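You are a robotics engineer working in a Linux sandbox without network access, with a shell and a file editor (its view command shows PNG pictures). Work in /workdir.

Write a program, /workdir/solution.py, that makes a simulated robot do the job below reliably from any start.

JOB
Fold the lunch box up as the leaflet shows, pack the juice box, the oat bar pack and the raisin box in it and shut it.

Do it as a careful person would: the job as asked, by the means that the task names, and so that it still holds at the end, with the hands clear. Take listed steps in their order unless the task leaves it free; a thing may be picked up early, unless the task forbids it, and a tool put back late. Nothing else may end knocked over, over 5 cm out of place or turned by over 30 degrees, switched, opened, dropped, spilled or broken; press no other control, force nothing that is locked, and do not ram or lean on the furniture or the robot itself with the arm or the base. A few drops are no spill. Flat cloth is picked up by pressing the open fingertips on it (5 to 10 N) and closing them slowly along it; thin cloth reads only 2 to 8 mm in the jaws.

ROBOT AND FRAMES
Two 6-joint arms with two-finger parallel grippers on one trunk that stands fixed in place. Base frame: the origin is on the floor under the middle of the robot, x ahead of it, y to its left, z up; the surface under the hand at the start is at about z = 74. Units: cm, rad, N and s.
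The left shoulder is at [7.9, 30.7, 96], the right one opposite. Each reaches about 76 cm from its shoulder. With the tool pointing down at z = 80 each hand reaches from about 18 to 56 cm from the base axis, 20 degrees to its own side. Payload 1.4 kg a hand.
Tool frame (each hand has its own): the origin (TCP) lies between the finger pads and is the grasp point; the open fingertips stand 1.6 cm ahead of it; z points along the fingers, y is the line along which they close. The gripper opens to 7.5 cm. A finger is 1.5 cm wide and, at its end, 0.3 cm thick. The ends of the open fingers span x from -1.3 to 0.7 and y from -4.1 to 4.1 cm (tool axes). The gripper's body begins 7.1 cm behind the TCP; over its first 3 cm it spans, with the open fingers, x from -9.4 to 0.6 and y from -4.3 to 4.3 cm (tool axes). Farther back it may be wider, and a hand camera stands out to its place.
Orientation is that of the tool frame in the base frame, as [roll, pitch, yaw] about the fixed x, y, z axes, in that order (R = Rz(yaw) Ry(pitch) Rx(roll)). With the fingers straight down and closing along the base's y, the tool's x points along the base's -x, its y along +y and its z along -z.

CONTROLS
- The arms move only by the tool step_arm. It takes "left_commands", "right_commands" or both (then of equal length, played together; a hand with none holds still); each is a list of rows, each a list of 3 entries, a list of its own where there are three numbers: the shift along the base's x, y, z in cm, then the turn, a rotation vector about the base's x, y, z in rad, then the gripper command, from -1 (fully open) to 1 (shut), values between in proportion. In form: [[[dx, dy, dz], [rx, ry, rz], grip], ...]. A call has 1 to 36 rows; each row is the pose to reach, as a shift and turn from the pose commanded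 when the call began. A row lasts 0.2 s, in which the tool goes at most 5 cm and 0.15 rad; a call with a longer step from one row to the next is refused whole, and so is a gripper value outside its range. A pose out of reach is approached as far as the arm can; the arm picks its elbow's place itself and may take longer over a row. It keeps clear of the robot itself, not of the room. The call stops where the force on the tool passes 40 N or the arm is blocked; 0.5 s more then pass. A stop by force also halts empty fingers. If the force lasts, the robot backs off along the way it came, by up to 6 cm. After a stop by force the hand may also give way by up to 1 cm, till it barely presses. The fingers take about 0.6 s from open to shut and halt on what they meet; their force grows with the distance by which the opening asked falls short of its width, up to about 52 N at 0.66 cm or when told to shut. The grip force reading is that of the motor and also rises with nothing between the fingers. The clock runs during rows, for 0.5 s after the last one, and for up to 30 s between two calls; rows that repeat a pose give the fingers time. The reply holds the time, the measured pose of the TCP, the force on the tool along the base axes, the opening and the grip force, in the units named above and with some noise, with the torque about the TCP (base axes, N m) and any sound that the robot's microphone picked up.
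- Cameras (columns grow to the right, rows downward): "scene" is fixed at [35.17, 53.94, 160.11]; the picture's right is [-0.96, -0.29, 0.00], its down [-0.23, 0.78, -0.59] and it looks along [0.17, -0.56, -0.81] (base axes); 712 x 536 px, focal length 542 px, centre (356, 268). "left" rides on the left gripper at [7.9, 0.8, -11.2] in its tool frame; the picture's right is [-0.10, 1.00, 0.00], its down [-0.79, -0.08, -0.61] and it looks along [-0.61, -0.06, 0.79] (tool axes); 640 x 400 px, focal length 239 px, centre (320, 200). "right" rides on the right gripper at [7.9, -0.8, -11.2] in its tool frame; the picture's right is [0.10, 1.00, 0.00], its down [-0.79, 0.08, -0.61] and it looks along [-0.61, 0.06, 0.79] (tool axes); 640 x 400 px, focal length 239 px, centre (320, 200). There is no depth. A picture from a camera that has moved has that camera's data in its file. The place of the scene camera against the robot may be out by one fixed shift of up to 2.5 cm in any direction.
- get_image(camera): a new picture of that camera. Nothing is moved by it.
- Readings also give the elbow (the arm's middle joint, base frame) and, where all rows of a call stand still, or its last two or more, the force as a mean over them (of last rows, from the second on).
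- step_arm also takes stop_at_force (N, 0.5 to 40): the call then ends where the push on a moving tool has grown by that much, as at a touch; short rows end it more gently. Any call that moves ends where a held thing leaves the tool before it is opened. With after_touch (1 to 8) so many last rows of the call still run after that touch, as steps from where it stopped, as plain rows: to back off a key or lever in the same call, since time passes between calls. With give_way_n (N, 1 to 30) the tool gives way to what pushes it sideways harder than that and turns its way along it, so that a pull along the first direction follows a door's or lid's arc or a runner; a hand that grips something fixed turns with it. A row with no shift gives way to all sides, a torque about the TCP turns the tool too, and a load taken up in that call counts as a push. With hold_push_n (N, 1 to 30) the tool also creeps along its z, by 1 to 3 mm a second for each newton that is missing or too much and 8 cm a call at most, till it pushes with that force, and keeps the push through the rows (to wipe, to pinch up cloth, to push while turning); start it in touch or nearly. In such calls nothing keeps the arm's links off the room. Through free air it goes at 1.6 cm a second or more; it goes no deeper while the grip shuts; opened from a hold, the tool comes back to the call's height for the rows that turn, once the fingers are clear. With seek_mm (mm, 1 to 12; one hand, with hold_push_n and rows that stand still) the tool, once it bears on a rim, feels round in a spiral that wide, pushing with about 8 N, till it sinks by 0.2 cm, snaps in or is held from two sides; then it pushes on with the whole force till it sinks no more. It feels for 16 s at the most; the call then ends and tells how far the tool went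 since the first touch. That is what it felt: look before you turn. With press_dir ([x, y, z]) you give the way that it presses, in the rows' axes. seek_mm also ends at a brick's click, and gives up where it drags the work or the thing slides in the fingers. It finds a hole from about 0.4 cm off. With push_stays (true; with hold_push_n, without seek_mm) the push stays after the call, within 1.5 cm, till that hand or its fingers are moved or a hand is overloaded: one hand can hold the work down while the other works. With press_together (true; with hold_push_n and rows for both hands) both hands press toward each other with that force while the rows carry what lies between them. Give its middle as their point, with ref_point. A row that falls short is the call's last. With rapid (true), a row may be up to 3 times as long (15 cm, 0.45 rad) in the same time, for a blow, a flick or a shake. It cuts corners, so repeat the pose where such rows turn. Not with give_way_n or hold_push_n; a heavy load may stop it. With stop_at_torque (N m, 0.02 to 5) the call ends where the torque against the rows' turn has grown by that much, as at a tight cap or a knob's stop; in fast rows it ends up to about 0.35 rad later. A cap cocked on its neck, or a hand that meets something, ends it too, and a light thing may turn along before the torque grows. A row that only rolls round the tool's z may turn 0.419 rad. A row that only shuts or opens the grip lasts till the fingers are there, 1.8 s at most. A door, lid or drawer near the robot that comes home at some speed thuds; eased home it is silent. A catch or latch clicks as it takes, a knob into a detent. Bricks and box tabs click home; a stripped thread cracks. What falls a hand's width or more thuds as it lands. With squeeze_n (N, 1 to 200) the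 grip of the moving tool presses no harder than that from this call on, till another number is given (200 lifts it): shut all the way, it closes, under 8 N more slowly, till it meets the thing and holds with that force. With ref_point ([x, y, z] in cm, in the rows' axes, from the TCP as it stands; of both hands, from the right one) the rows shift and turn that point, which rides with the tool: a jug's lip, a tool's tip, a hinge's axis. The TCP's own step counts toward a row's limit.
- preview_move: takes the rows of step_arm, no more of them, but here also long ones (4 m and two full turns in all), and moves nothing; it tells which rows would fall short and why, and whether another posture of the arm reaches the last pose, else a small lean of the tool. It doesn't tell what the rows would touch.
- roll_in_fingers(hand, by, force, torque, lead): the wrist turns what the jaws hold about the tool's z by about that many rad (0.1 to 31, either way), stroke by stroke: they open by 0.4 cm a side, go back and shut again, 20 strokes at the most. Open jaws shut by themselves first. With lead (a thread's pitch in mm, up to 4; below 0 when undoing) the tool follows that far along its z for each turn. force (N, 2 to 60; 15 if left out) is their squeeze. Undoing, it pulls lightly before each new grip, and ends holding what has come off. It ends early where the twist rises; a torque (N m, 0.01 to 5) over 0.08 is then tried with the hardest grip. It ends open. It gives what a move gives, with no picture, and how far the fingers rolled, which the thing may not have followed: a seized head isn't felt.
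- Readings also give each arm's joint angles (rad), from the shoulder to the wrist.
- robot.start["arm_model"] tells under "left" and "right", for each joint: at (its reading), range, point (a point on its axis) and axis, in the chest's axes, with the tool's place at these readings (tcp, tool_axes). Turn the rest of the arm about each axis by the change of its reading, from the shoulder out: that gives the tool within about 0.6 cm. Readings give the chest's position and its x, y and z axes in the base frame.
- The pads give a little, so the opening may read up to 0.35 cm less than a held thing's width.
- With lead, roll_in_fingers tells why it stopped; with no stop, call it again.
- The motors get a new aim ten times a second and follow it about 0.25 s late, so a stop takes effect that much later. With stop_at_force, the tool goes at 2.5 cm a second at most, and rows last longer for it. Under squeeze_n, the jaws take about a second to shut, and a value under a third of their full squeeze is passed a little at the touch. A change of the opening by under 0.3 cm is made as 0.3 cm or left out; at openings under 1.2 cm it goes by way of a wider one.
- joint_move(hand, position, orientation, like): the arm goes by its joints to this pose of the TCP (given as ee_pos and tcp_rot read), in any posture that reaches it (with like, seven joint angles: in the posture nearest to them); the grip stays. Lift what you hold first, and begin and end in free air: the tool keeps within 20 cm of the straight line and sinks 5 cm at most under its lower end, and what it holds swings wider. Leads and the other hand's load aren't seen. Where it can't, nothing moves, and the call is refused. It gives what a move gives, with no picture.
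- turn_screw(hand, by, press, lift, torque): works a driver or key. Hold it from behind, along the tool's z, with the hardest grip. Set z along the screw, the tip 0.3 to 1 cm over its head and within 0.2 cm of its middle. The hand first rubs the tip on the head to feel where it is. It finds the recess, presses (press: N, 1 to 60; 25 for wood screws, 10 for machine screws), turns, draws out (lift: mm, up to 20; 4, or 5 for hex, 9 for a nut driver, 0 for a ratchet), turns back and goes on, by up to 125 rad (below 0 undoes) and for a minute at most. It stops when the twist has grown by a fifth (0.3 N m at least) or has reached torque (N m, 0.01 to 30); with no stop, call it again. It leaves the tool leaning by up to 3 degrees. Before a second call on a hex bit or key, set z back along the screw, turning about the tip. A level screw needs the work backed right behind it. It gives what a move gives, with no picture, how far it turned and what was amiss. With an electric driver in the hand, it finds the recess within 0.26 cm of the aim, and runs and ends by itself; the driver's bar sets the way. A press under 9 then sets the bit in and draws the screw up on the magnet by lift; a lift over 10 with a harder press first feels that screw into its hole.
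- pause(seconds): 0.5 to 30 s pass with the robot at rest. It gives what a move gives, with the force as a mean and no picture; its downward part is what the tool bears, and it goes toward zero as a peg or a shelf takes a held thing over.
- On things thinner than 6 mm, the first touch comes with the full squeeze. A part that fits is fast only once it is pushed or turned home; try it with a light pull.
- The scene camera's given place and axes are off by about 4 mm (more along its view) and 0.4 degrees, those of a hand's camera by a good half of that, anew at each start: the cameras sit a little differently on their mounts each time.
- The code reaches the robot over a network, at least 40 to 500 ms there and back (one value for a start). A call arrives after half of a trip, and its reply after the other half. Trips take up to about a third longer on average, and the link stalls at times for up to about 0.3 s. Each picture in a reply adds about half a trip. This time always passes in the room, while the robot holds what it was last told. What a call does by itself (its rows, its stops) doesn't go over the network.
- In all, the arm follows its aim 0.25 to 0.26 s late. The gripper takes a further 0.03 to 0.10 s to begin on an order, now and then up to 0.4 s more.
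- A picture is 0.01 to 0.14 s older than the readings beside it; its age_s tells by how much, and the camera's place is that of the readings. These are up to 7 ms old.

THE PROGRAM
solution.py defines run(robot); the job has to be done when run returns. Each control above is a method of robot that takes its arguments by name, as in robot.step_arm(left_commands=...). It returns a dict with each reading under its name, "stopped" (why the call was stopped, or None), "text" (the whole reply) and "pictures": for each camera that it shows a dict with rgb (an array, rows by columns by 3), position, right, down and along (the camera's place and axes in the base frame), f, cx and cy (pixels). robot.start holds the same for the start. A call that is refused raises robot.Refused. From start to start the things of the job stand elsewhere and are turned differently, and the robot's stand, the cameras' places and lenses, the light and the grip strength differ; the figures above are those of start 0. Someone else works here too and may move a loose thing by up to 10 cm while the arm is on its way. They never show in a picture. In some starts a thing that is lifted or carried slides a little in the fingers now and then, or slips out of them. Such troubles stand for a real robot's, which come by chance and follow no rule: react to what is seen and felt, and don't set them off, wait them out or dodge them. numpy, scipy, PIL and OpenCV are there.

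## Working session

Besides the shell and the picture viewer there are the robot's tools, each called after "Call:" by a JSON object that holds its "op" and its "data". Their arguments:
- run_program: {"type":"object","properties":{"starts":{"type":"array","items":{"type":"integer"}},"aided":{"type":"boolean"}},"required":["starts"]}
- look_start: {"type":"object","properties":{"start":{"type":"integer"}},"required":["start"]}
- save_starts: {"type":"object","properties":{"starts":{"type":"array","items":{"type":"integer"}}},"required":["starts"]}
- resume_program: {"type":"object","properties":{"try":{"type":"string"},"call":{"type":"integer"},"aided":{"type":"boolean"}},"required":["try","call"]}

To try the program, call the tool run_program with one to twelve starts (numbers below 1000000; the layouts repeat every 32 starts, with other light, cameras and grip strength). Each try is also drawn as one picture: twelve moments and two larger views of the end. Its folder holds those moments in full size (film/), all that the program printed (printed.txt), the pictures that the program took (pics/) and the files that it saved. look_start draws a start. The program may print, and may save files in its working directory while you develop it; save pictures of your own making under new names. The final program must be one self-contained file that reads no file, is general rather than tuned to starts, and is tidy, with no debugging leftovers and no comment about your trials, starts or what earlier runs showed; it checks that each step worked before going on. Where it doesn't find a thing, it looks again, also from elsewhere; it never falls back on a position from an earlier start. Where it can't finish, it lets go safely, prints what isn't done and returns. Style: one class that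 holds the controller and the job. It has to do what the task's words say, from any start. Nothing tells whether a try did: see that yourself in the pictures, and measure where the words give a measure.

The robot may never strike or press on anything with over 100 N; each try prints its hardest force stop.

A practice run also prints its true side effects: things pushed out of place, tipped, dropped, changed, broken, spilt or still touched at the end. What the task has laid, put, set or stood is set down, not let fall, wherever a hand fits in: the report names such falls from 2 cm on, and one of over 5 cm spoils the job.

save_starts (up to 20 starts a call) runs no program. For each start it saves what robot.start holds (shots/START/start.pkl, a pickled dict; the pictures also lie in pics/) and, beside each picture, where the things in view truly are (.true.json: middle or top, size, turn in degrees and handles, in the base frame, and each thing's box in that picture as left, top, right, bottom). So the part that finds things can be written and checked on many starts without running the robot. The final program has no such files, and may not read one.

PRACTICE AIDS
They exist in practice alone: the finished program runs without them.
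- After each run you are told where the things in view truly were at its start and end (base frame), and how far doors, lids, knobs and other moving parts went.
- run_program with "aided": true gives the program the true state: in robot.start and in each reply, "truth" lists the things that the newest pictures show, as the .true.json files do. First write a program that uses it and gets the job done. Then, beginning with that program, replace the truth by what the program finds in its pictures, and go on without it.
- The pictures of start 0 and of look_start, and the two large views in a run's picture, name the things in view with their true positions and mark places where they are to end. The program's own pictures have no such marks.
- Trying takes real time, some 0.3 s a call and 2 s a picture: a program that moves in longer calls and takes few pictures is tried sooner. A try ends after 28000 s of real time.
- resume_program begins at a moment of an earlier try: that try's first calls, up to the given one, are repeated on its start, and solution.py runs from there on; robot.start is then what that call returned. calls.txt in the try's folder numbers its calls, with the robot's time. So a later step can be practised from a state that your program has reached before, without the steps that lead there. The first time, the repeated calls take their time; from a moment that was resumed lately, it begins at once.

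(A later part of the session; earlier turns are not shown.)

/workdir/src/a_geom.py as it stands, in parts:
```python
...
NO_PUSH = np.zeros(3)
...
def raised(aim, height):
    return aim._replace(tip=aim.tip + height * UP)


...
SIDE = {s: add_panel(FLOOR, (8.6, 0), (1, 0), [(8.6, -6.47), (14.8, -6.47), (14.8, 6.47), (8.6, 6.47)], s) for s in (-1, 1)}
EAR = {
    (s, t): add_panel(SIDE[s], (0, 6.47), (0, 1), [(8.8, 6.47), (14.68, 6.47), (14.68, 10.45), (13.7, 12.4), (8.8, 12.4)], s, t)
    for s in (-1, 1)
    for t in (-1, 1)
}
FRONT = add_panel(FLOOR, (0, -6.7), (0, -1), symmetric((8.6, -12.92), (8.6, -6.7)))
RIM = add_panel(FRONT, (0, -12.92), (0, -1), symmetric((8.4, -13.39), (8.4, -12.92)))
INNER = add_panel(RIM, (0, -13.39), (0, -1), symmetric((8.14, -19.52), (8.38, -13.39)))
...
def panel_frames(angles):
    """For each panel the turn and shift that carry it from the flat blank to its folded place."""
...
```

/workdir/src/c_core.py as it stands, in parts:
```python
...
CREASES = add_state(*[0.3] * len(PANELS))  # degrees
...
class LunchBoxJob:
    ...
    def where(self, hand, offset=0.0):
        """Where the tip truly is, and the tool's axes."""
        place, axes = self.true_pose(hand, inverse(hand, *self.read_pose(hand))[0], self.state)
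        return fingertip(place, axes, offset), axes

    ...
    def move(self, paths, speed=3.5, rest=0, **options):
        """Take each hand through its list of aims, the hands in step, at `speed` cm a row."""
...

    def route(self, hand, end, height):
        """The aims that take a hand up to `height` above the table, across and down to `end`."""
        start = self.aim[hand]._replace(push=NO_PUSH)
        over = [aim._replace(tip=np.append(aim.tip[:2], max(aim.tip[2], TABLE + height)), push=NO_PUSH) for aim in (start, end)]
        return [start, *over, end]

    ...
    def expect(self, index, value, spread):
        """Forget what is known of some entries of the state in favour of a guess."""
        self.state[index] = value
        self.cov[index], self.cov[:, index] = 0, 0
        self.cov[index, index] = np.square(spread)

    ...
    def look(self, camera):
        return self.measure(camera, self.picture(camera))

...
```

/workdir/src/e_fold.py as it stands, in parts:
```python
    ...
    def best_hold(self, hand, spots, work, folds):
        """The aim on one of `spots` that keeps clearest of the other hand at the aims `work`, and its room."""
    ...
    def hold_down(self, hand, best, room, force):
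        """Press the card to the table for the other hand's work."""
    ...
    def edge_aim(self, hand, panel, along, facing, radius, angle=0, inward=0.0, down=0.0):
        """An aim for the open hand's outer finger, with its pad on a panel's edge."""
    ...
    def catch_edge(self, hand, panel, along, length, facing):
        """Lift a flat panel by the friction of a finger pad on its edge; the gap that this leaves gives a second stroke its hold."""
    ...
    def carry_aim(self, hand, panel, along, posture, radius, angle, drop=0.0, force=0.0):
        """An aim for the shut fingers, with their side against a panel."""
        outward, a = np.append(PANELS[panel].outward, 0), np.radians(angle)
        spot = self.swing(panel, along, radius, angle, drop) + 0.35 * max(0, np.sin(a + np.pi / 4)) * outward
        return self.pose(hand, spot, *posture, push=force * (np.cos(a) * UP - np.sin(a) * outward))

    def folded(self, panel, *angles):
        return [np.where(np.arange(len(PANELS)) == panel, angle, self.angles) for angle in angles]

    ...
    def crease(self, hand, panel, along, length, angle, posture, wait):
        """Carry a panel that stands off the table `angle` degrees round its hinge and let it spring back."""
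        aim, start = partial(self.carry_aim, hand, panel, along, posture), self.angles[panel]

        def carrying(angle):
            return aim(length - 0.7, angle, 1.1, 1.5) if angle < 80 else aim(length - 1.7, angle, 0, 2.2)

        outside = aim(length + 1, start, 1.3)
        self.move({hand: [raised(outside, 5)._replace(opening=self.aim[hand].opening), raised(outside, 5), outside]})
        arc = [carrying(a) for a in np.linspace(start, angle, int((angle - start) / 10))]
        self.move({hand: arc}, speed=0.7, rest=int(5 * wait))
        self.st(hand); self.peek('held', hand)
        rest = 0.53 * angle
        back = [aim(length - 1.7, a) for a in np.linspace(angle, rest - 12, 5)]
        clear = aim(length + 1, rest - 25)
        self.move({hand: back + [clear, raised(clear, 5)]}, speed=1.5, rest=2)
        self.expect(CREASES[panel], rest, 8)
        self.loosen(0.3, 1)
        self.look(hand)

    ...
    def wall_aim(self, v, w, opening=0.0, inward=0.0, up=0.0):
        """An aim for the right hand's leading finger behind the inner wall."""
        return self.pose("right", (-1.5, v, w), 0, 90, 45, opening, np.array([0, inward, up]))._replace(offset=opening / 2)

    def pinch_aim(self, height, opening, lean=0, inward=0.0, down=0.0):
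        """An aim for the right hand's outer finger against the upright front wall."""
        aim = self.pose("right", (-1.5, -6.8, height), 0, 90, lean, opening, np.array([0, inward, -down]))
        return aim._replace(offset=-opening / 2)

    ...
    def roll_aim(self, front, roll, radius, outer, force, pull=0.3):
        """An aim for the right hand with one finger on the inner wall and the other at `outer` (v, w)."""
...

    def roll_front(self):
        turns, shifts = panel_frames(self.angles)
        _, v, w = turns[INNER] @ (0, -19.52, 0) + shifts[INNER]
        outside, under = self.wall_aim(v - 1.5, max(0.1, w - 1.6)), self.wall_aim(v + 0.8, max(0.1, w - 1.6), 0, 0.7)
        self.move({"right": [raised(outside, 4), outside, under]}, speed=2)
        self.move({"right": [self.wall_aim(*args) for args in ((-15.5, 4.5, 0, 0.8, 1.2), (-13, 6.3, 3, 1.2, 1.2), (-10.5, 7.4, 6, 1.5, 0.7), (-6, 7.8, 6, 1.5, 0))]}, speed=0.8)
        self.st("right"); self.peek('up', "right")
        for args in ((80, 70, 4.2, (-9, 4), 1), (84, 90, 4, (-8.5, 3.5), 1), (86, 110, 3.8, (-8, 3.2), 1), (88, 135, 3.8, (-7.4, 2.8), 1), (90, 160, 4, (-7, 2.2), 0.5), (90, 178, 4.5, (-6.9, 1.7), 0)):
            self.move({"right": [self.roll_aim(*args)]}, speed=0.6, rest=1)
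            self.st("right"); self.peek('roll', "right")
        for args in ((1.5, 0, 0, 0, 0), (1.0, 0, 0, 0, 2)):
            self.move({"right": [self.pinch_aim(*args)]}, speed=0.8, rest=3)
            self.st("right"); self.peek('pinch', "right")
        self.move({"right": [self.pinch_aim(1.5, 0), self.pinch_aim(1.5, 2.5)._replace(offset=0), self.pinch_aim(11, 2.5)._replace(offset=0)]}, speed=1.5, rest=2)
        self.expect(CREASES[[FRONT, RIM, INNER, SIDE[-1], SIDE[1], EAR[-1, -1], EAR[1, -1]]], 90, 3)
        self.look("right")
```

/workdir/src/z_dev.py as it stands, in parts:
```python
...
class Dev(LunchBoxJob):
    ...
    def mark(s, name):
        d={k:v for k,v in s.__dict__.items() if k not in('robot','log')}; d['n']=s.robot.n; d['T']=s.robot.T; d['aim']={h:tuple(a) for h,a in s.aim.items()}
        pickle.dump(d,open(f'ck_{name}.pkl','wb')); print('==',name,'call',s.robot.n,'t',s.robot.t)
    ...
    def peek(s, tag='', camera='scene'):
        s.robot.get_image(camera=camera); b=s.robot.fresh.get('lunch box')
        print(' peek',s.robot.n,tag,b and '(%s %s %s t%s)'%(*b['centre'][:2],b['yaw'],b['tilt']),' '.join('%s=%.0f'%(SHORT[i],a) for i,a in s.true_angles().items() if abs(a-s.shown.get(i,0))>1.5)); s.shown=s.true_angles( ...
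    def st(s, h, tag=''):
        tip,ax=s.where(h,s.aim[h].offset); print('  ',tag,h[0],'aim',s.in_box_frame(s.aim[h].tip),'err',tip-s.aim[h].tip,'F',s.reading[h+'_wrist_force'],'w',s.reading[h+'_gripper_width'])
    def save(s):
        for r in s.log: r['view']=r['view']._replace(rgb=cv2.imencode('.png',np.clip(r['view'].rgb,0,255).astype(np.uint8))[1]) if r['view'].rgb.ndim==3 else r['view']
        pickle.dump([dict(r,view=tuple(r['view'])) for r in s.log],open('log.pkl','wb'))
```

Call:
{"op": "resume_program", "data": {"try": "039_start22", "call": 195, "aided": true}}

```text
start 22: the program ran to its end; ended at 552 s after 24 calls; force stops 0; side effects: none; picture: runs/043_start22/film.png
truly, at the start (base frame, cm): lunch box middle [38.9, 14.1, 74.1], turned 13.0 degrees; juice box middle [52.2, -18.5, 75.5], turned -35.0 degrees; lunch box inside top [38.9, 14.2, 74.2], turned 13.0 degrees; oat bar pack middle [36.4, -24.3, 74.9], turned -127.0 degrees; raisin box middle [22.9, -16.9, 75.0], turned 37.0 degrees; lunch box left side middle [27.5, 11.4, 74.1], turned to -0.0 degrees (shut 90.0, open 0.0); lunch box left front ear middle [29.6, 2.3, 74.1], turned to -0.0 degrees (shut 90.0, open 0.0); lunch box left back ear middle [25.4, 20.6, 74.1], turned to 0.0 degrees (shut 90.0, open 0.0); lunch box front wall middle [41.1, 4.5, 74.1], turned to -0.0 degrees (shut 90.0, open 0.0); lunch box back wall middle [36.7, 23.6, 74.1], turned to -0.0 degrees (shut 90.0, open 0.0); lunch box wall top middle [41.9, 1.2, 74.1], turned to -0.0 degrees (shut 90.0, open 0.0); lunch box inner wall middle [42.6, -2.0, 74.1], turned to -0.0 degrees (shut 90.0, open 0.0); lunch box right side middle [50.3, 16.7, 74.1], turned to -0.0 degrees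 (shut 90.0, open 0.0); lunch box left lid wing middle [24.2, 30.8, 74.1], turned to 0.0 degrees (shut 90.0, open 0.0); lunch box lid middle [34.6, 32.8, 74.1], turned to 0.0 degrees (shut 90.0, open 0.0); lunch box right front ear middle [52.4, 7.5, 74.1], turned to -0.0 degrees (shut 90.0, open 0.0)
truly, at the end (base frame, cm): lunch box middle [40.7, 17.8, 74.1], turned -1.0 degrees; juice box middle [52.2, -18.5, 75.5], turned -35.0 degrees; lunch box inside top [40.7, 17.9, 74.2], turned -1.0 degrees; oat bar pack middle [36.4, -24.3, 74.9], turned -127.0 degrees; raisin box middle [22.9, -16.9, 75.0], turned 37.0 degrees; lunch box left lid wing middle [30.6, 37.7, 74.1], turned to 0.1 degrees (shut 90.0, open 0.0); lunch box left back ear middle [33.6, 24.6, 78.1], turned to 86.3 degrees (shut 90.0, open 0.0); lunch box left side middle [30.8, 18.0, 76.9], turned to 65.6 degrees (shut 90.0, open 0.0); lunch box lid middle [41.1, 37.1, 74.1], turned to -0.1 degrees (shut 90.0, open 0.0); lunch box back wall middle [40.9, 27.6, 74.1], turned to 0.1 degrees (shut 90.0, open 0.0); lunch box lid flap middle [41.3, 46.1, 74.1], turned to 0.0 degrees (shut 90.0, open 0.0); lunch box right back ear middle [48.1, 24.3, 78.1], turned to 86.2 degrees (shut 90.0, open 0.0); lunch box left front ear middle [33.3, 11.4, 78.1], turned to 89.0 degrees (shut 90.0, open 0.0); lunch box inner wall middle [40.4, 9.0, 82.8], turned to 44.2 degrees (shut 90.0, open 0.0); lunch box right lid wing middle [51.7, 37.2, 74.1], turned to 0.0 degrees (shut 90.0, open 0.0); lunch box wall top middle [40.4, 8.0, 79.7], turned to 7.0 degrees (shut 90.0, open 0.0)
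truly, parts that move: lunch box left side turns from 90 (shut) to 0 (open) degrees: -0 at the start, -0 to 83.3 on the way, 65.6 at the end; lunch box left front ear turns from 90 (shut) to 0 (open) degrees: -0 at the start, -0 to 153.2 on the way, 89 at the end; lunch box left back ear turns from 90 (shut) to 0 (open) degrees: 0 at the start, 0 to 86.4 on the way, 86.3 at the end; lunch box front wall turns from 90 (shut) to 0 (open) degrees: -0 at the start, -0 to 113.3 on the way, 60.9 at the end; lunch box back wall turns from 90 (shut) to 0 (open) degrees: -0 at the start, -0 to 0.2 on the way, 0.1 at the end; lunch box wall top turns from 90 (shut) to 0 (open) degrees: -0 at the start, -0 to 16.8 on the way, 7 at the end; lunch box inner wall turns from 90 (shut) to 0 (open) degrees: -0 at the start, -0 to 83.6 on the way, 44.2 at the end; lunch box right side turns from 90 (shut) to 0 (open) degrees: -0 at the start, -0 to 81.8 on the way, 64.8 at the end
    r aim [-1.5 -6.   7.8] err [0.1 0.6 0.9] F [-3.9, -2.3, 1.1] w 5.98
 peek 198 up (40.6 17.8 -1.0 t0) S-=83 S+=78 Ef-=87 Eb-=86 Ef+=87 Eb+=86 F=76 R=16 I=48
    r aim [-1.5 -4.   8.8] err [ 0.1  0.1 -0. ] F [-1.4, -1.3, 1.3] w 6.97
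 peek 200 roll (40.6 17.8 -1.0 t0) Ef-=89 Ef+=89 F=87 R=13 I=45
    r aim [-1.5 -3.1  7.1] err [0.1 0.2 0.6] F [3.9, 2.6, 1.9] w 6.68
 peek 202 roll (40.6 17.8 -1.0 t0) Ef-=103 Ef+=98 F=92 R=16 I=54
    r aim [-1.5 -3.1  5.6] err [0.2 0.1 1.6] F [-1.6, -4.3, 3.1] w 5.45
 peek 204 roll (40.6 17.8 -1.0 t0) I=60
    r aim [-1.5 -3.6  4. ] err [0.3 0.6 2.9] F [-2.4, -3.5, 5.1] w 3.96
 peek 206 roll (40.6 17.8 -1.0 t0) R=15 I=69
    r aim [-1.5 -4.8  2.7] err [0.3 0.5 3.9] F [-2.7, -5.5, 9.7] w 2.41
 peek 208 roll (40.6 17.8 -1.0 t0) R=10 I=78
    r aim [-1.5 -6.   1.8] err [0.4 0.7 4.6] F [-5.5, -10.2, 11.9] w 1.39
 peek 210 roll (40.6 17.8 -1.0 t0) R=8 I=84
    r aim [-1.5 -6.8  1.5] err [0.6 2.  5.1] F [-2.9, -0.8, 10.8] w 0.0
 peek 212 pinch (40.6 17.8 -1.0 t0) S-=76 S+=76 Ef-=135 Ef+=135 F=103 R=13 I=57
    r aim [-1.5 -6.8  1. ] err [0.8 3.  5.1] F [1.1, 1.4, 13.5] w 0.0
 peek 214 pinch (40.6 17.8 -1.0 t0) S-=72 S+=72 Ef-=153 Ef+=153 F=113 I=50
 look 216 r 121/149 box [40.5 17.8 -1.4] (40.6 17.8 -1.0 t0) S-=66 S+=65 F=74 R=7 I=47
== front call 219 t 551.8
```

```bash
cd /workdir && ls runs/043*/pics | grep png | tr '\n' ' '; ./mont 43 3 1.3 250:100,0,500,280 252:100,0,500,280 254:100,0,500,280 256:100,0,500,280 258:100,0,500,280 260:100,0,500,280
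```

```text
247_right.png 250_right.png 252_right.png 254_right.png 256_right.png 258_right.png 260_right.png 262_right.png 264_right.png 266_right.png 268_right.png 
```

```bash
cd /workdir && ./mont 43 3 1.3 250:130,0,530,280 252:130,0,530,280 254:130,0,530,280 256:130,0,530,280 258:130,0,530,280 260:130,0,530,280
```

```text
(no output)
```

View /workdir/dev/v.png

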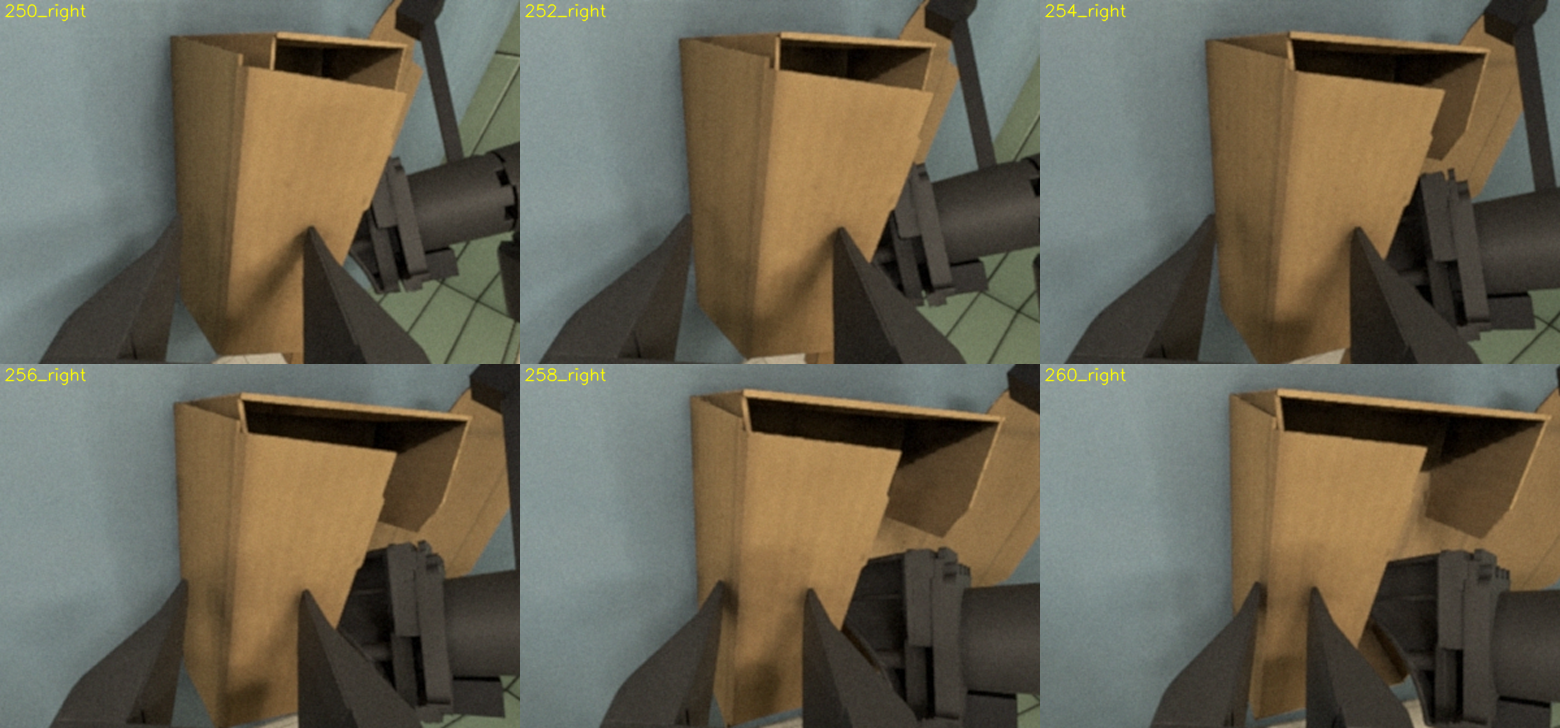

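```bash
cd /workdir && python3 - <<'E'
s=open('src/e_fold.py').read()
i=s.index('    def roll_front(self):')
s=s[:i]+'''    def insist(self, hand, aims, most):
        """Go through `aims`, pushing harder, with up to `most` N, wherever the tip trails."""
        extra = NO_PUSH
        for aim in aims:
            for _ in range(4):
                push = aim.push + extra
                self.move({hand: [aim._replace(push=push * min(1, most / np.linalg.norm(push)))]}, speed=0.8)
                miss = aim.tip - self.where(hand, aim.offset)[0]
                extra = extra + 1.2 * miss
                if np.linalg.norm(miss) < 0.5 or np.linalg.norm(push) > most:
                    break
            print('   push', self.aim[hand].push); self.st(hand); self.peek('', hand)

    def roll_front(self):
        turns, shifts = panel_frames(self.angles)
        _, v, w = turns[INNER] @ (0, -19.52, 0) + shifts[INNER]
        outside, under = self.wall_aim(v - 1.5, max(0.1, w - 1.6)), self.wall_aim(v + 0.8, max(0.1, w - 1.6), 0, 0.7)
        self.move({"right": [raised(outside, 4), outside, under]}, speed=2)
        self.move({"right": [self.wall_aim(*args) for args in ((-15.5, 4.5, 0, 0.8, 1.2), (-13, 6.3, 3, 1.2, 1.2), (-10.5, 7.4, 6, 1.5, 0.7), (-6, 7.8, 6, 1.5, 0))]}, speed=0.8)
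        self.st("right"); self.peek('up', "right")
        steps = ((84, 70, 4.2, (-9, 4), 1), (87, 85, 4.2, (-8.5, 3.5), 2), (88, 100, 4.2, (-8.2, 3.3), 2), (88, 115, 4.2, (-8, 3.2), 2), (88, 130, 4.2, (-7.6, 2.8), 2), (89, 145, 4.2, (-7.3, 2.5), 2), (90, 160, 4.2, (-7, 2.2), 1), (90, 178, 4.5, (-6.9, 1.7), 0.1))
        self.insist("right", [self.roll_aim(*args, pull=0) for args in steps], 10)
        for args in ((1.5, 0, 0, 0, 0), (1.0, 0, 0, 0, 2)):
            self.move({"right": [self.pinch_aim(*args)]}, speed=0.8, rest=3)
            self.st("right"); self.peek('pinch', "right")
        self.move({"right": [self.pinch_aim(1.5, 0), self.pinch_aim(1.5, 2.5)._replace(offset=0), self.pinch_aim(11, 2.5)._replace(offset=0)]}, speed=1.5, rest=2)
        self.expect(CREASES[[FRONT, RIM, INNER, SIDE[-1], SIDE[1], EAR[-1, -1], EAR[1, -1]]], 90, 3)
        self.look("right")

'''
open('src/e_fold.py','w').write(s)
E
./mk f4
```

```text
(no output)
```

Call:
{"op": "resume_program", "data": {"try": "039_start22", "call": 195, "aided": true}}

```text
start 22: the program ran to its end; ended at 560 s after 34 calls; force stops 0; side effects: none; picture: runs/044_start22/film.png
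truly, at the start (base frame, cm): lunch box middle [38.9, 14.1, 74.1], turned 13.0 degrees; juice box middle [52.2, -18.5, 75.5], turned -35.0 degrees; lunch box inside top [38.9, 14.2, 74.2], turned 13.0 degrees; oat bar pack middle [36.4, -24.3, 74.9], turned -127.0 degrees; raisin box middle [22.9, -16.9, 75.0], turned 37.0 degrees; lunch box left side middle [27.5, 11.4, 74.1], turned to -0.0 degrees (shut 90.0, open 0.0); lunch box left front ear middle [29.6, 2.3, 74.1], turned to -0.0 degrees (shut 90.0, open 0.0); lunch box left back ear middle [25.4, 20.6, 74.1], turned to 0.0 degrees (shut 90.0, open 0.0); lunch box front wall middle [41.1, 4.5, 74.1], turned to -0.0 degrees (shut 90.0, open 0.0); lunch box back wall middle [36.7, 23.6, 74.1], turned to -0.0 degrees (shut 90.0, open 0.0); lunch box wall top middle [41.9, 1.2, 74.1], turned to -0.0 degrees (shut 90.0, open 0.0); lunch box inner wall middle [42.6, -2.0, 74.1], turned to -0.0 degrees (shut 90.0, open 0.0); lunch box right side middle [50.3, 16.7, 74.1], turned to -0.0 degrees (shut 90.0, open 0.0); lunch box left lid wing middle [24.2, 30.8, 74.1], turned to 0.0 degrees (shut 90.0, open 0.0); lunch box lid middle [34.6, 32.8, 74.1], turned to 0.0 degrees (shut 90.0, open 0.0); lunch box right front ear middle [52.4, 7.5, 74.1], turned to -0.0 degrees (shut 90.0, open 0.0)
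truly, at the end (base frame, cm): lunch box middle [40.7, 17.2, 74.1], turned -2.0 degrees; juice box middle [52.2, -18.5, 75.5], turned -35.0 degrees; lunch box inside top [40.7, 17.3, 74.2], turned -2.0 degrees; oat bar pack middle [36.4, -24.3, 74.9], turned -127.0 degrees; raisin box middle [22.9, -16.9, 75.0], turned 37.0 degrees; lunch box left lid wing middle [30.8, 37.2, 74.1], turned to 0.0 degrees (shut 90.0, open 0.0); lunch box left back ear middle [34.9, 24.1, 77.5], turned to 86.2 degrees (shut 90.0, open 0.0); lunch box lid middle [41.4, 36.4, 74.1], turned to -0.5 degrees (shut 90.0, open 0.0); lunch box left side middle [31.7, 17.5, 77.2], turned to 83.3 degrees (shut 90.0, open 0.0); lunch box back wall middle [41.0, 27.0, 74.1], turned to 0.3 degrees (shut 90.0, open 0.0); lunch box lid flap middle [41.7, 45.4, 74.1], turned to 0.1 degrees (shut 90.0, open 0.0); lunch box right back ear middle [47.0, 23.6, 77.6], turned to 86.1 degrees (shut 90.0, open 0.0); lunch box left front ear middle [34.4, 10.8, 77.5], turned to 87.0 degrees (shut 90.0, open 0.0); lunch box inner wall middle [40.4, 9.3, 80.8], turned to 73.9 degrees (shut 90.0, open 0.0); lunch box right lid wing middle [51.9, 36.4, 74.1], turned to 0.0 degrees (shut 90.0, open 0.0); lunch box right side middle [49.7, 16.8, 77.2], turned to 81.8 degrees (shut 90.0, open 0.0)
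truly, parts that move: lunch box left side turns from 90 (shut) to 0 (open) degrees: -0 at the start, -0 to 88.1 on the way, 83.3 at the end; lunch box left front ear turns from 90 (shut) to 0 (open) degrees: -0 at the start, -0 to 104.3 on the way, 87 at the end; lunch box left back ear turns from 90 (shut) to 0 (open) degrees: 0 at the start, 0 to 86.4 on the way, 86.2 at the end; lunch box front wall turns from 90 (shut) to 0 (open) degrees: -0 at the start, -0 to 91.9 on the way, 51.8 at the end; lunch box back wall turns from 90 (shut) to 0 (open) degrees: -0 at the start, -2.5 to 0.6 on the way, 0.3 at the end; lunch box wall top turns from 90 (shut) to 0 (open) degrees: -0 at the start, -0 to 53.9 on the way, 28.6 at the end; lunch box inner wall turns from 90 (shut) to 0 (open) degrees: -0 at the start, -0 to 127.1 on the way, 73.9 at the end; lunch box right side turns from 90 (shut) to 0 (open) degrees: -0 at the start, -0 to 88.1 on the way, 81.8 at the end
    r aim [-1.5 -6.   7.8] err [0.1 0.6 0.9] F [-2.5, -1.5, 1.4] w 5.98
 peek 198 up (40.6 17.8 -1.0 t0) S-=83 S+=78 Ef-=87 Eb-=86 Ef+=87 Eb+=86 F=74 R=16 I=51
   push [ 0.   0.4 -0.9]
    r aim [-1.5 -3.4  8.6] err [0.1 0.  0.1] F [-3.1, -2.4, 1.5] w 7.25
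 peek 200  (40.6 17.8 -1.0 t0) Ef-=90 Ef+=92 F=89 R=14 I=45
   push [-0.1  0.2 -2.1]
    r aim [-1.5 -2.6  7.3] err [ 0.1 -0.1  0.3] F [-0.1, -0.5, 3.1] w 7.25
 peek 202  (40.6 17.8 -1.0 t0) Ef-=103 Ef+=99 F=92 R=16 I=57
   push [-0.8  0.6 -5.6]
    r aim [-1.5 -2.4  6.1] err [ 0.1 -0.2  0.5] F [0.1, -3.2, 5.4] w 6.46
 peek 207  (40.6 17.8 -1.0 t0) S+=81 Ef+=100 I=72
   push [-1.3  0.6 -9.9]
    r aim [-1.5 -2.6  5. ] err [ 0.1 -0.2  1. ] F [1.8, -2.8, 11.5] w 5.69
 peek 212  (40.6 17.8 -1.0 t0) S+=83 Ef-=102 I=81
   push [-1.3  0.3 -9.9]
    r aim [-1.5 -3.1  4. ] err [0.1 0.4 1.8] F [-0.7, -2.8, 12.6] w 4.63
 peek 214  (40.6 17.8 -1.0 t0) I=85
   push [-1.3 -0.3 -9.9]
    r aim [-1.5 -3.8  3.1] err [0.1 0.6 2.4] F [-0.5, -4.7, 15.9] w 3.83
 peek 216  (40.6 17.8 -1.0 t0) Ef-=98 Ef+=97 R=5 I=100
   push [-1.2 -0.3 -9.9]
    r aim [-1.5 -4.7  2.5] err [-0.8 -0.4 -2. ] F [1.0, 3.4, 2.2] w 2.36
 peek 218  (40.6 17.8 -1.0 t0) S-=88 S+=88 Ef-=90 Ef+=90 R=42 I=127
   push [-0.7  0.8 -9.9]
    r aim [-1.5 -6.   1.8] err [-0.5  0.2 -1.6] F [-3.6, 1.2, 6.4] w 1.31
 peek 220  (40.6 17.8 -1.0 t0) R=47
    r aim [-1.5 -6.8  1.5] err [-0.5  0.2 -1.3] F [3.2, 5.8, -1.9] w 0.61
 peek 222 pinch (40.7 17.5 -2.0 t3) R=54 B=-2
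    r aim [-1.5 -6.8  1. ] err [-0.6  0.1 -0.9] F [5.1, 7.6, 2.5] w 0.61
 peek 224 pinch (40.6 17.5 -2.0 t3) 
 look 226 r 165/197 box [40.4 17.7 -1.5] (40.6 17.2 -2.0 t0) S-=83 S+=82 Ef-=87 Ef+=87 F=51 R=28 I=74
== front call 229 t 560.0
```

```bash
cd /workdir && ls runs/044*/pics | grep png | tr '\n' ' '; P=($(ls runs/044*/pics | grep png | cut -c1-3)); ./mont 44 3 1.6 $(for i in 4 6 7 8 9 10; do echo ${P[$i]}:170,0,490,280; done)
```

```text
247_right.png 250_right.png 252_right.png 254_right.png 259_right.png 264_right.png 266_right.png 268_right.png 270_right.png 272_right.png 275_right.png 277_right.png 279_right.png 
```

View /workdir/dev/v.png

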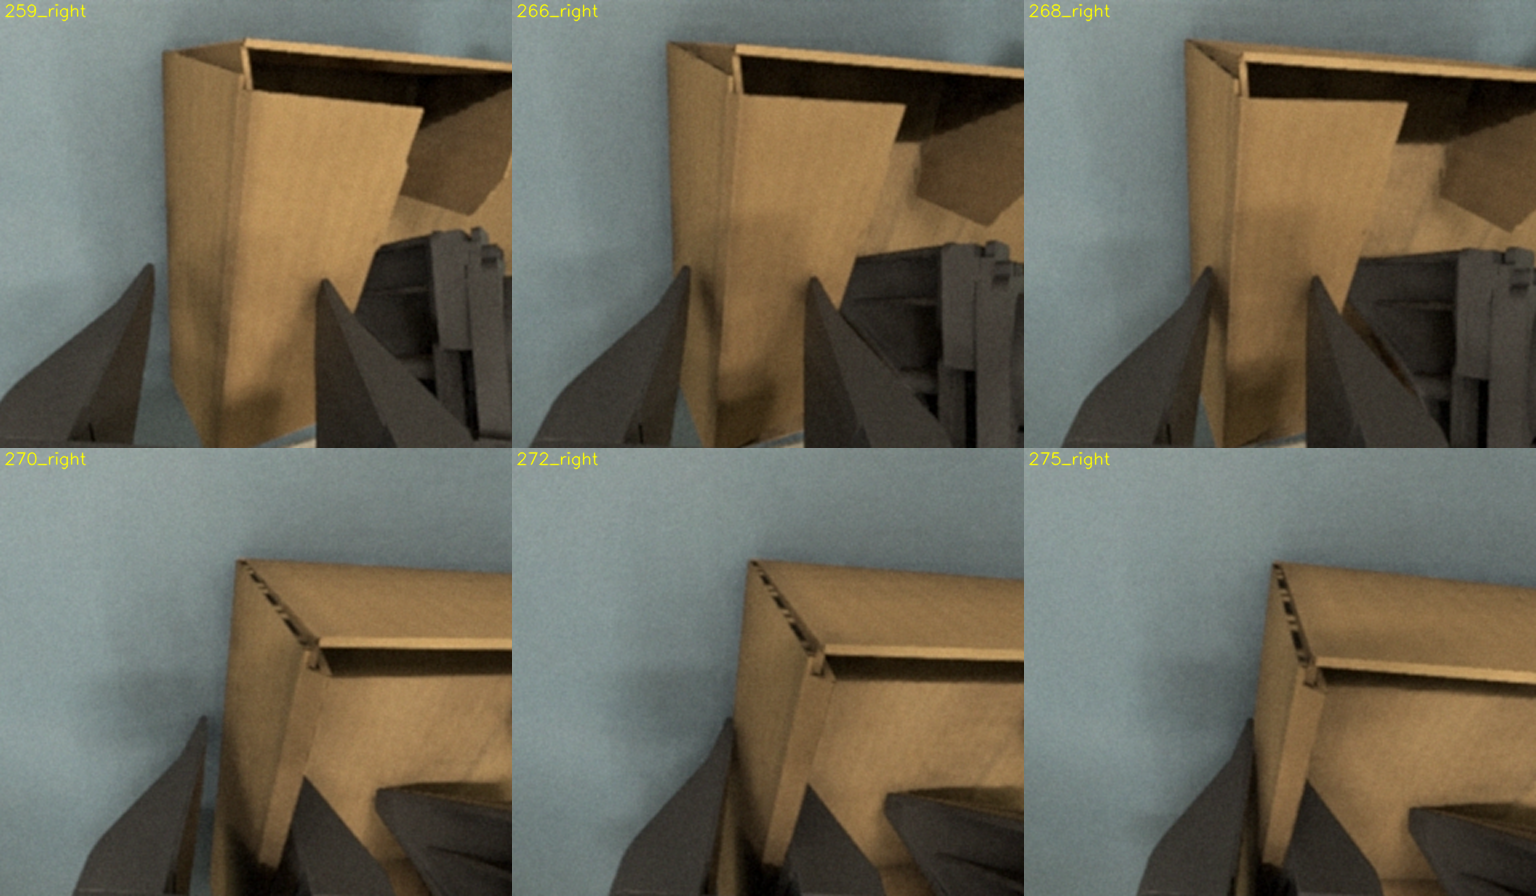

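```bash
cd /workdir && sed -n 11,26p runs/039*/printed.txt | cut -c1-170; echo; cat runs/040*/printed.txt | cut -c1-150; echo; cat runs/041*/printed.txt | cut -c1-150
```

```text
   pin (array([2. , 1.5, 0.2]), np.float64(2.42), -8, -47, 44)
    l aim [2.  1.5 0.2] err [-0.64  0.14 -0.45] lean 42 F [2.2, -0.5, 23.3] w 0.0
 look 189 r 114/169 box [40.4 17.8 -1.3] (40.6 17.8 -1.0 t0) 
    r aim [  0.   -16.65   7.13] err [ 0.1   2.96 -0.15] lean 17 F [1.2, 0.6, -0.1] w 5.06
 peek 193  (40.6 17.8 -1.0 t0) S-=83 S+=78 Ef-=87 Eb-=86 Ef+=87 Eb+=86 F=12 R=18 I=55
 look 195 r 128/172 box [40.4 17.8 -1.2] (40.6 17.8 -1.0 t0) F=0 R=5 I=26
== caught call 195 t 515.9
    r aim [-1.5  -6.13 11.12] err [-0.08  1.26  0.5 ] lean 22 F [-5.5, -3.4, -0.6] w 6.41
 peek 198 up (40.6 17.8 -1.0 t0) S-=83 S+=78 Ef-=87 Eb-=86 Ef+=87 Eb+=86 R=5 I=26
    r aim [-1.5  -4.13 10.44] err [-0.3   2.06  0.04] lean 27 F [-1.0, -2.3, 0.4] w 6.41
 peek 200 rim (40.6 17.8 -1.0 t0) S-=83 S+=78 Ef-=87 Eb-=86 Ef+=87 Eb+=86 R=5 I=26
    r aim [-1.5  -2.37  8.54] err [-0.73 -0.16 -2.28] lean 23 F [0.4, 0.2, 0.7] w 6.41
 peek 202 rim (40.6 17.8 -1.0 t0) S-=83 S+=78 Ef-=87 Eb-=86 Ef+=87 Eb+=86 R=5 I=26
    r aim [-1.5  -1.79  6.02] err [-1.26 -2.22 -3.86] lean 18 F [-0.2, -0.4, 0.8] w 6.41
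 peek 204 rim (40.6 17.8 -1.0 t0) S-=83 S+=78 Ef-=87 Eb-=86 Ef+=87 Eb+=86 R=5 I=26
    r aim [-1.5 -6.8  4.6] err [-0.02 -0.38 -2.19] lean 18 F [4.6, 2.8, 0.0] w 4.81

    r aim [ -1.5 -15.6   5.8] err [0.  0.6 0.7] F [1.3, 0.8, -1.8] w 1.78
 peek 198 up (40.6 17.8 -1.0 t0) S-=83 S+=78 Ef-=87 Eb-=86 Ef+=87 Eb+=86 F=16 R=12 I=41
    r aim [ -1.5 -13.9   7.9] err [-0.   0.6  0.7] F [-0.6, 0.0, -0.9] w 3.87
 peek 200 up (40.6 17.8 -1.0 t0) F=28 I=43
    r aim [ -1.5 -10.8   9.7] err [-0.   0.9  1. ] F [-3.9, -3.6, 0.8] w 5.78
 peek 202 up (40.6 17.8 -1.0 t0) F=23 R=11 I=37
    r aim [-1.5 -7.2 10.4] err [0.  0.6 0.5] F [-0.6, -2.8, 0.3] w 6.48
 peek 204 up (40.6 17.8 -1.0 t0) F=28 R=16 I=51
    r aim [-1.5 -3.6  9.9] err [-0.  -0.1 -0.5] F [-2.4, -3.8, 0.6] w 6.48
 peek 206 up (40.6 17.8 -1.0 t0) R=18 I=81
    r aim [-1.5 -2.4  8.5] err [-0.1 -0.4 -1.3] F [3.7, 1.8, 1.6] w 6.48
 peek 208 rim (40.6 17.8 -1.0 t0) F=20 I=113
    r aim [-1.5 -1.9  7.3] err [-0.1 -1.  -1.7] F [-3.6, -5.2, 1.6] w 6.48
 peek 210 rim (40.6 17.8 -1.0 t0) F=9 I=128
    r aim [-1.5 -1.8  6. ] err [-0.2 -1.3 -1.9] F [-0.1, 0.9, 2.3] w 6.46
 peek 212 rim (40.6 17.8 -1.0 t0) F=-0 I=143
    r aim [-1.5 -6.8  4.6] err [ 0.  -0.2 -1.2] F [-3.4, -3.2, 0.8] w 4.77
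 peek 214 pinch (40.6 17.8 -1.0 t0) F=13 R=12 I=138
    r aim [-1.5 -6.8  4.3] err [-0.5  1.4 -1.8] F [3.5, 3.9, -0.1] w 4.75
 peek 216 pinch (40.6 17.8 -1.0 t0) F=11 R=6 I=77
    r aim [-1.5 -6.8  3. ] err [-0.7  1.3 -1.4] F [-3.2, -2.7, 1.6] w 4.46
 peek 218 pinch (40.6 17.8 -1.0 t0) S-=76 Ef-=81
    r aim [-1.5 -6.8  1.5] err [-0.3  1.5 -1.2] F [1.9, 3.4, -1.4] w 4.16
 peek 220 pinch (40.6 17.8 -1.0 t0) S-=73 Ef-=74
    r aim [-1.5 -6.8  1.5] err [0.7 2.3 1.6] F [-7.2, -6.2, 0.4] w 2.0
 peek 222 pinch (40.6 17.8 -1.0 t0) S-=72 Ef-=67
    r aim [-1.5 -6.8  1.5] err [-0.3  1.7 -0.3] F [2.6, 1.2, -2.0] w 0.0
 peek 224 pinch (40.6 17.8 -1.0 t0) Ef-=69
 look 226 r 161/209 box [40.5 17.8 -1.4] (40.6 17.8 -1.0 t0) S-=71 S+=78 Ef-=69 Ef+=87 F=11 R=6 I=77
== front call 229 t 558.5

    r aim [ -1.5 -15.2   5.7] err [-0.   0.7  1. ] F [-2.4, -1.2, -1.2] w 0.0
 peek 198 up (40.6 17.8 -1.0 t0) S-=83 S+=78 Ef-=87 Eb-=86 Ef+=87 Eb+=86 F=17 R=13 I=44
    r aim [ -1.5 -13.4   7.1] err [0.  0.9 1.1] F [-2.4, -2.7, 0.3] w 0.0
 peek 200 up (40.6 17.8 -1.0 t0) F=27 R=15 I=49
    r aim [ -1.5 -10.6   8.2] err [0.  1.2 1.3] F [-0.6, -0.5, 0.7] w 0.0
 peek 202 up (40.6 17.8 -1.0 t0) F=43 R=17 I=53
    r aim [-1.5 -7.6  9. ] err [0.  1.5 0.9] F [-2.9, -4.7, -0.4] w 0.0
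 peek 204 up (40.6 17.8 -1.0 t0) F=62
    r aim [-1.5 -4.4  8.8] err [0.1 0.9 0.2] F [-3.2, -4.0, 0.4] w 1.1
 peek 206 up (40.6 17.8 -1.0 t0) F=76 I=59
    r aim [-1.5 -3.1  8.2] err [0.1 1.  0.9] F [4.1, 3.7, 6.2] w 4.36
 peek 208 rim (40.6 17.8 -1.0 t0) Ef+=90 F=86 I=56
    r aim [-1.5 -2.7  7.1] err [0.3 0.9 2.3] F [2.8, 2.4, 10.0] w 6.01
 peek 210 rim (40.6 17.8 -1.0 t0) Ef+=86 F=77 R=22 I=67
    r aim [-1.5 -2.6  6. ] err [0.3 0.8 3.2] F [-3.1, -2.4, 12.8] w 6.01
 peek 212 rim (40.6 17.8 -1.0 t0) 
    r aim [-1.5 -6.8  4.6] err [0.3 1.7 2.1] F [1.5, 1.6, 9.7] w 4.79
 peek 214 pinch (40.6 17.8 -1.0 t0) S+=81 Ef-=112 Ef+=109 F=93 R=20 I=65
    r aim [-1.5 -6.8  4.3] err [-1.   0.7  0.5] F [2.2, 1.2, 5.4] w 4.48
 peek 216 pinch (40.6 17.8 -1.0 t0) Ef-=116
    r aim [-1.5 -6.8  3. ] err [0.4 2.2 3.8] F [1.2, -0.9, 14.5] w 4.18
 peek 218 pinch (40.6 17.8 -1.0 t0) 
    r aim [-1.5 -6.8  1.5] err [0.5 2.4 5.2] F [-1.9, -4.5, 14.5] w 3.89
 peek 220 pinch (40.6 17.8 -1.0 t0) R=25 I=61
    r aim [-1.5 -6.8  1.5] err [1.8 4.  7.8] F [-4.5, -8.0, 15.5] w 1.94
 peek 222 pinch (40.6 17.8 -1.0 t0) R=27 I=59
    r aim [-1.5 -6.8  1.5] err [0.4 2.6 5.1] F [-6.5, -8.3, 10.1] w 0.0
 peek 224 pinch (40.6 17.8 -1.0 t0) 
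 look 226 r 149/176 box [40.5 17.8 -1.3] (40.6 17.8 -1.0 t0) S-=82 S+=82 Ef-=87 Ef+=87 F=70 R=15 I=41
== front call 229 t 558.4
```

```bash
cd /workdir && cat dev/f2.py dev/f3.py | head -50; cat > dev/f8.py <<'E'
def run(robot):
    j=Dev(robot,'/workdir/runs/025_start22/ck_pos.pkl'); j.use_truth=True; j.edge=19
    try:
        s=1; panel=SIDE[s]; posture=-90,-90,20
        work = [j.edge_aim("left", panel, 0, -90, 6.2, a) for a in (0, 60)]
        work += [raised(work[0], 6)] + [j.carry_aim("left", panel, 3, posture, 4.5, a) for a in (30, 60, 100, 152)]
        j.hold_down("right", *j.best_hold("right", [(-s*u,v) for u in (0,2,4) for v in (0,-1.5)], work, j.folded(panel, 90, 150)), 24)
        j.catch_edge("left", panel, 0, 6.2, -90)
        j.mark('c')
        for angle,wait in ((150,1),(150,15),(150,60),(165,1)):
            j.crease("left", panel, 3, 6.2, angle, posture, wait)
            j.robot.pause(seconds=20); j.peek('later','left')
    finally: j.save()
E
python3 - <<'E'
s=open('/workdir/src/e_fold.py').read()
s=s.replace('''        self.move({hand: arc}, speed=0.7, rest=int(5 * wait))
''','''        self.move({hand: arc}, speed=0.7)
        self.wait(wait)
''')
open('/workdir/src/e_fold.py','w').write(s)
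s=open('/workdir/src/c_core.py').read()
s=s.replace('''    def route(self, hand, end, height):''','''    def wait(self, seconds):
        for part in np.diff(np.r_[np.arange(0, seconds, 30), seconds]):
            self.reading = self.robot.pause(seconds=float(max(part, 0.5)))

    def route(self, hand, end, height):''')
open('/workdir/src/c_core.py','w').write(s)
E
./mk f8
```

```text
def run(robot):
    j=Dev(robot,'/workdir/runs/016_start22/ck_pos.pkl'); j.use_truth=True; j.quiet=True
    try:
        h='left';first=True
        for op,gs in((7.5,(2,4,6,9)),(0,(-10,0,8))):
          for g in gs:
            out=[]
            for F,down in((2.5,1),(4,1),(6,1),(4,3)):
              def A(r,z=0,F=0,p=0):
                a=j.pose(h,(8.6+r+(0 if op else .3),3,z-.1),-90,180,g,push=(-F,0,-p),opening=op)
                return a._replace(tip=a.tip-a.axes[:,1]*np.sign(a.axes[0,1])*op/2)
              if first: j.move({h:j.route(h,A(7.2,3),3)},rest=2); j.look(h); first=False
              j.move({h:[A(7.2,1.),A(7.2,0,0,down),A(5.9,0,0,down),A(5.9,0,F,down)]},speed=.4,rest=1)
              e=j.in_box_frame(j.where(h)[0])-j.in_box_frame(j.aim[h].tip)
              j.move({h:[A(5.9,0,F),A(5.75,1.45,F)]},speed=.4)
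              e2=j.in_box_frame(j.where(h)[0])-j.in_box_frame(j.aim[h].tip)
              out.append('| %.2f %.2f %s %.2f'%(e[0]-.3,e[2]-.1,'YES' if e2[0]>-.45 else 'no',e2[0]))
              j.move({h:[A(5.75,1.45),A(7.5,1.45)]})
            print(op,g,*out)
        j.peek()
    finally: j.save()
def span(j,hand,panel,along,facing,out,up,tilt,finger,opening=OPEN,push=(0,0),width=None):
    """finger +1 outer / -1 inner; out, up relative to the hinge; tilt>0: fingers point outward."""
    _,hinge,outward,_=PANELS[panel]; yaw=j.state[BOX[2]]; R=turn(2,np.radians(yaw))
    o=R@np.append(outward,0)
    tip=j.at(*(hinge+along*np.abs(outward[::-1])+out*outward),up)
    axes=tool_axes(facing+yaw,bearing(o),tilt)
    return Aim(tip,axes,opening,push[0]*o+push[1]*UP,finger*np.sign(axes[:,1]@o)*(opening if width is None else width)/2)
def run(robot):
    j=Dev(robot,'/workdir/runs/013_start22/ck_cal.pkl'); j.use_truth=True; j.quiet=True
    try:
        h='left'; k=0
        for tilt,N in ((-1.5,12),(-2.5,12),(-3.5,12),(-2.5,7),(-2.5,17),(-.5,12)):
          for s in (1,-1):
            A=lambda *a,**k: span(j,h,SIDE[s],0,-90,*a,**k)
            j.move({h:j.route(h,A(7.2,5,-3,1),5)},rest=2); j.loosen(1,3); j.look(h); r=6.2; out=[]
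            for sq in (5,7,10,14):
                j.move({h:[A(r+.9,1,-4,1)]})
                j.move({h:[A(r+.9,-.1,-4,1,push=(0,-1)),A(r-1.1,-.1,-4,1,push=(0,-1))]},speed=.5,rest=1)
                r=s*j.in_box_frame(j.where(h,j.aim[h].offset)[0])[0]-8.6
                j.move({h:[A(r-.3,0,-4,1,push=(0,-1)),A(r-3.85,0.07,tilt,0,push=(0,-N))]},speed=.5)
                j.move({h:[A(r-3.85,0.07,tilt,0,push=(0,-N),opening=0)]},rest=4,squeeze_n=sq)
                w=j.reading[h+'_gripper_width']
                j.move({h:[A(r-7.5,.15,t,-1,push=(0,-N),opening=0,width=w) for t in (tilt,0,2,4,6)]},speed=.5,rest=1)
                w2=j.reading[h+'_gripper_width']
                out.append('| %.2f %.2f %s'%(w,w2,'Y' if w2>6.3 else 'n'))
                j.move({h:[A(r-7.5,.15,0,-1,push=(0,-3),opening=OPEN),A(r,1.5,-3,1)]},squeeze_n=200)
            print(tilt,N,s,*out)
        j.peek()
    finally: j.save()
```

Call:
{"op": "resume_program", "data": {"try": "025_start22", "call": 32, "aided": true}}

```text
start 22: the program crashed; ended at 89 s after 3 calls; force stops 0; side effects: lunch box is still touched; picture: runs/045_start22/film.png
truly, at the start (base frame, cm): lunch box middle [38.9, 14.1, 74.1], turned 13.0 degrees; juice box middle [52.2, -18.5, 75.5], turned -35.0 degrees; lunch box inside top [38.9, 14.2, 74.2], turned 13.0 degrees; oat bar pack middle [36.4, -24.3, 74.9], turned -127.0 degrees; raisin box middle [22.9, -16.9, 75.0], turned 37.0 degrees; lunch box left side middle [27.5, 11.4, 74.1], turned to -0.0 degrees (shut 90.0, open 0.0); lunch box left front ear middle [29.6, 2.3, 74.1], turned to -0.0 degrees (shut 90.0, open 0.0); lunch box left back ear middle [25.4, 20.6, 74.1], turned to 0.0 degrees (shut 90.0, open 0.0); lunch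 box front wall middle [41.1, 4.5, 74.1], turned to -0.0 degrees (shut 90.0, open 0.0); lunch box back wall middle [36.7, 23.6, 74.1], turned to -0.0 degrees (shut 90.0, open 0.0); lunch box wall top middle [41.9, 1.2, 74.1], turned to -0.0 degrees (shut 90.0, open 0.0); lunch box inner wall middle [42.6, -2.0, 74.1], turned to -0.0 degrees (shut 90.0, open 0.0); lunch box right side middle [50.3, 16.7, 74.1], turned to -0.0 degrees (shut 90.0, open 0.0); lunch box left lid wing middle [24.2, 30.8, 74.1], turned to 0.0 degrees (shut 90.0, open 0.0); lunch box lid middle [34.6, 32.8, 74.1], turned to 0.0 degrees (shut 90.0, open 0.0); lunch box right front ear middle [52.4, 7.5, 74.1], turned to -0.0 degrees (shut 90.0, open 0.0)
truly, at the end (base frame, cm): lunch box middle [36.8, 15.7, 74.1], turned 6.0 degrees; juice box middle [52.2, -18.5, 75.5], turned -35.0 degrees; lunch box inside top [36.8, 15.8, 74.2], turned 6.0 degrees; oat bar pack middle [36.4, -24.3, 74.9], turned -127.0 degrees; raisin box middle [22.9, -16.9, 75.0], turned 37.0 degrees; lunch box left side middle [25.2, 14.4, 74.1], turned to 0.1 degrees (shut 90.0, open 0.0); lunch box front wall middle [37.9, 5.9, 74.1], turned to 0.0 degrees (shut 90.0, open 0.0); lunch box left front ear middle [26.2, 5.1, 74.1], turned to 0.0 degrees (shut 90.0, open 0.0); lunch box back wall middle [35.8, 25.4, 74.1], turned to 0.0 degrees (shut 90.0, open 0.0); lunch box left back ear middle [24.2, 23.8, 74.1], turned to 0.1 degrees (shut 90.0, open 0.0); lunch box wall top middle [38.2, 2.6, 74.1], turned to -0.1 degrees (shut 90.0, open 0.0); lunch box inner wall middle [38.6, -0.7, 74.1], turned to 0.1 degrees (shut 90.0, open 0.0); lunch box right side middle [48.5, 16.9, 74.1], turned to 0.0 degrees (shut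 90.0, open 0.0); lunch box right front ear middle [49.4, 7.5, 74.1], turned to 0.0 degrees (shut 90.0, open 0.0); lunch box right back ear middle [47.4, 26.3, 74.1], turned to 0.0 degrees (shut 90.0, open 0.0); lunch box lid middle [34.8, 34.8, 74.1], turned to -0.0 degrees (shut 90.0, open 0.0)
truly, parts that move: lunch box left side turns from 90 (shut) to 0 (open) degrees: -0 at the start, -0 to 0.1 on the way, 0.1 at the end; lunch box left front ear turns from 90 (shut) to 0 (open) degrees: -0 at the start, -0 to -0 on the way, 0 at the end; lunch box left back ear turns from 90 (shut) to 0 (open) degrees: 0 at the start, 0 to 0.1 on the way, 0.1 at the end; lunch box front wall turns from 90 (shut) to 0 (open) degrees: -0 at the start, -0 to -0 on the way, 0 at the end; lunch box back wall turns from 90 (shut) to 0 (open) degrees: -0 at the start, -0 to -0 on the way, 0 at the end; lunch box wall top turns from 90 (shut) to 0 (open) degrees: -0 at the start, -0.1 to -0 on the way, -0.1 at the end; lunch box inner wall turns from 90 (shut) to 0 (open) degrees: -0 at the start, -0 to 0.1 on the way, 0.1 at the end; lunch box right side turns from 90 (shut) to 0 (open) degrees: -0 at the start, -0 to -0 on the way, 0 at the end
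   pin (array([-4. ,  0. ,  0.2]), np.float64(4.45), 120, 30, 34)
   ! 35 {'stopped': 'stopped in row 10 (right hand): the arm was blocked (hand on something outside); the commanded pose is now the measured one', 'stops so far': 1, 'stopped in row 10 (right hand)': 'the arm
Traceback (most recent call last):
  File "solution.py", line 1070, in run
    j.hold_down("right", *j.best_hold("right", [(-s*u,v) for u in (0,2,4) for v in (0,-1.5)], work, j.folded(panel, 90, 150)), 24)
    ~~~~~~~~~~~^^^^^^^^^^^^^^^^^^^^^^^^^^^^^^^^^^^^^^^^^^^^^^^^^^^^^^^^^^^^^^^^^^^^^^^^^^^^^^^^^^^^^^^^^^^^^^^^^^^^^^^^^^^^^^^^^^^
  File "solution.py", line 766, in hold_down
    self.press({hand: best}, force)
    ~~~~~~~~~~^^^^^^^^^^^^^^^^^^^^^
  File "solution.py", line 742, in press
    self.move({hand: [aim, aim._replace(push=-force * UP)] for hand, aim in aims.items()}, speed=1)
    ~~~~~~~~~^^^^^^^^^^^^^^^^^^^^^^^^^^^^^^^^^^^^^^^^^^^^^^^^^^^^^^^^^^^^^^^^^^^^^^^^^^^^^^^^^^^^^^
  File "solution.py", line 526, in move
    raise Failed("a move was cut short")
<run_path>.Failed: a move was cut short
```

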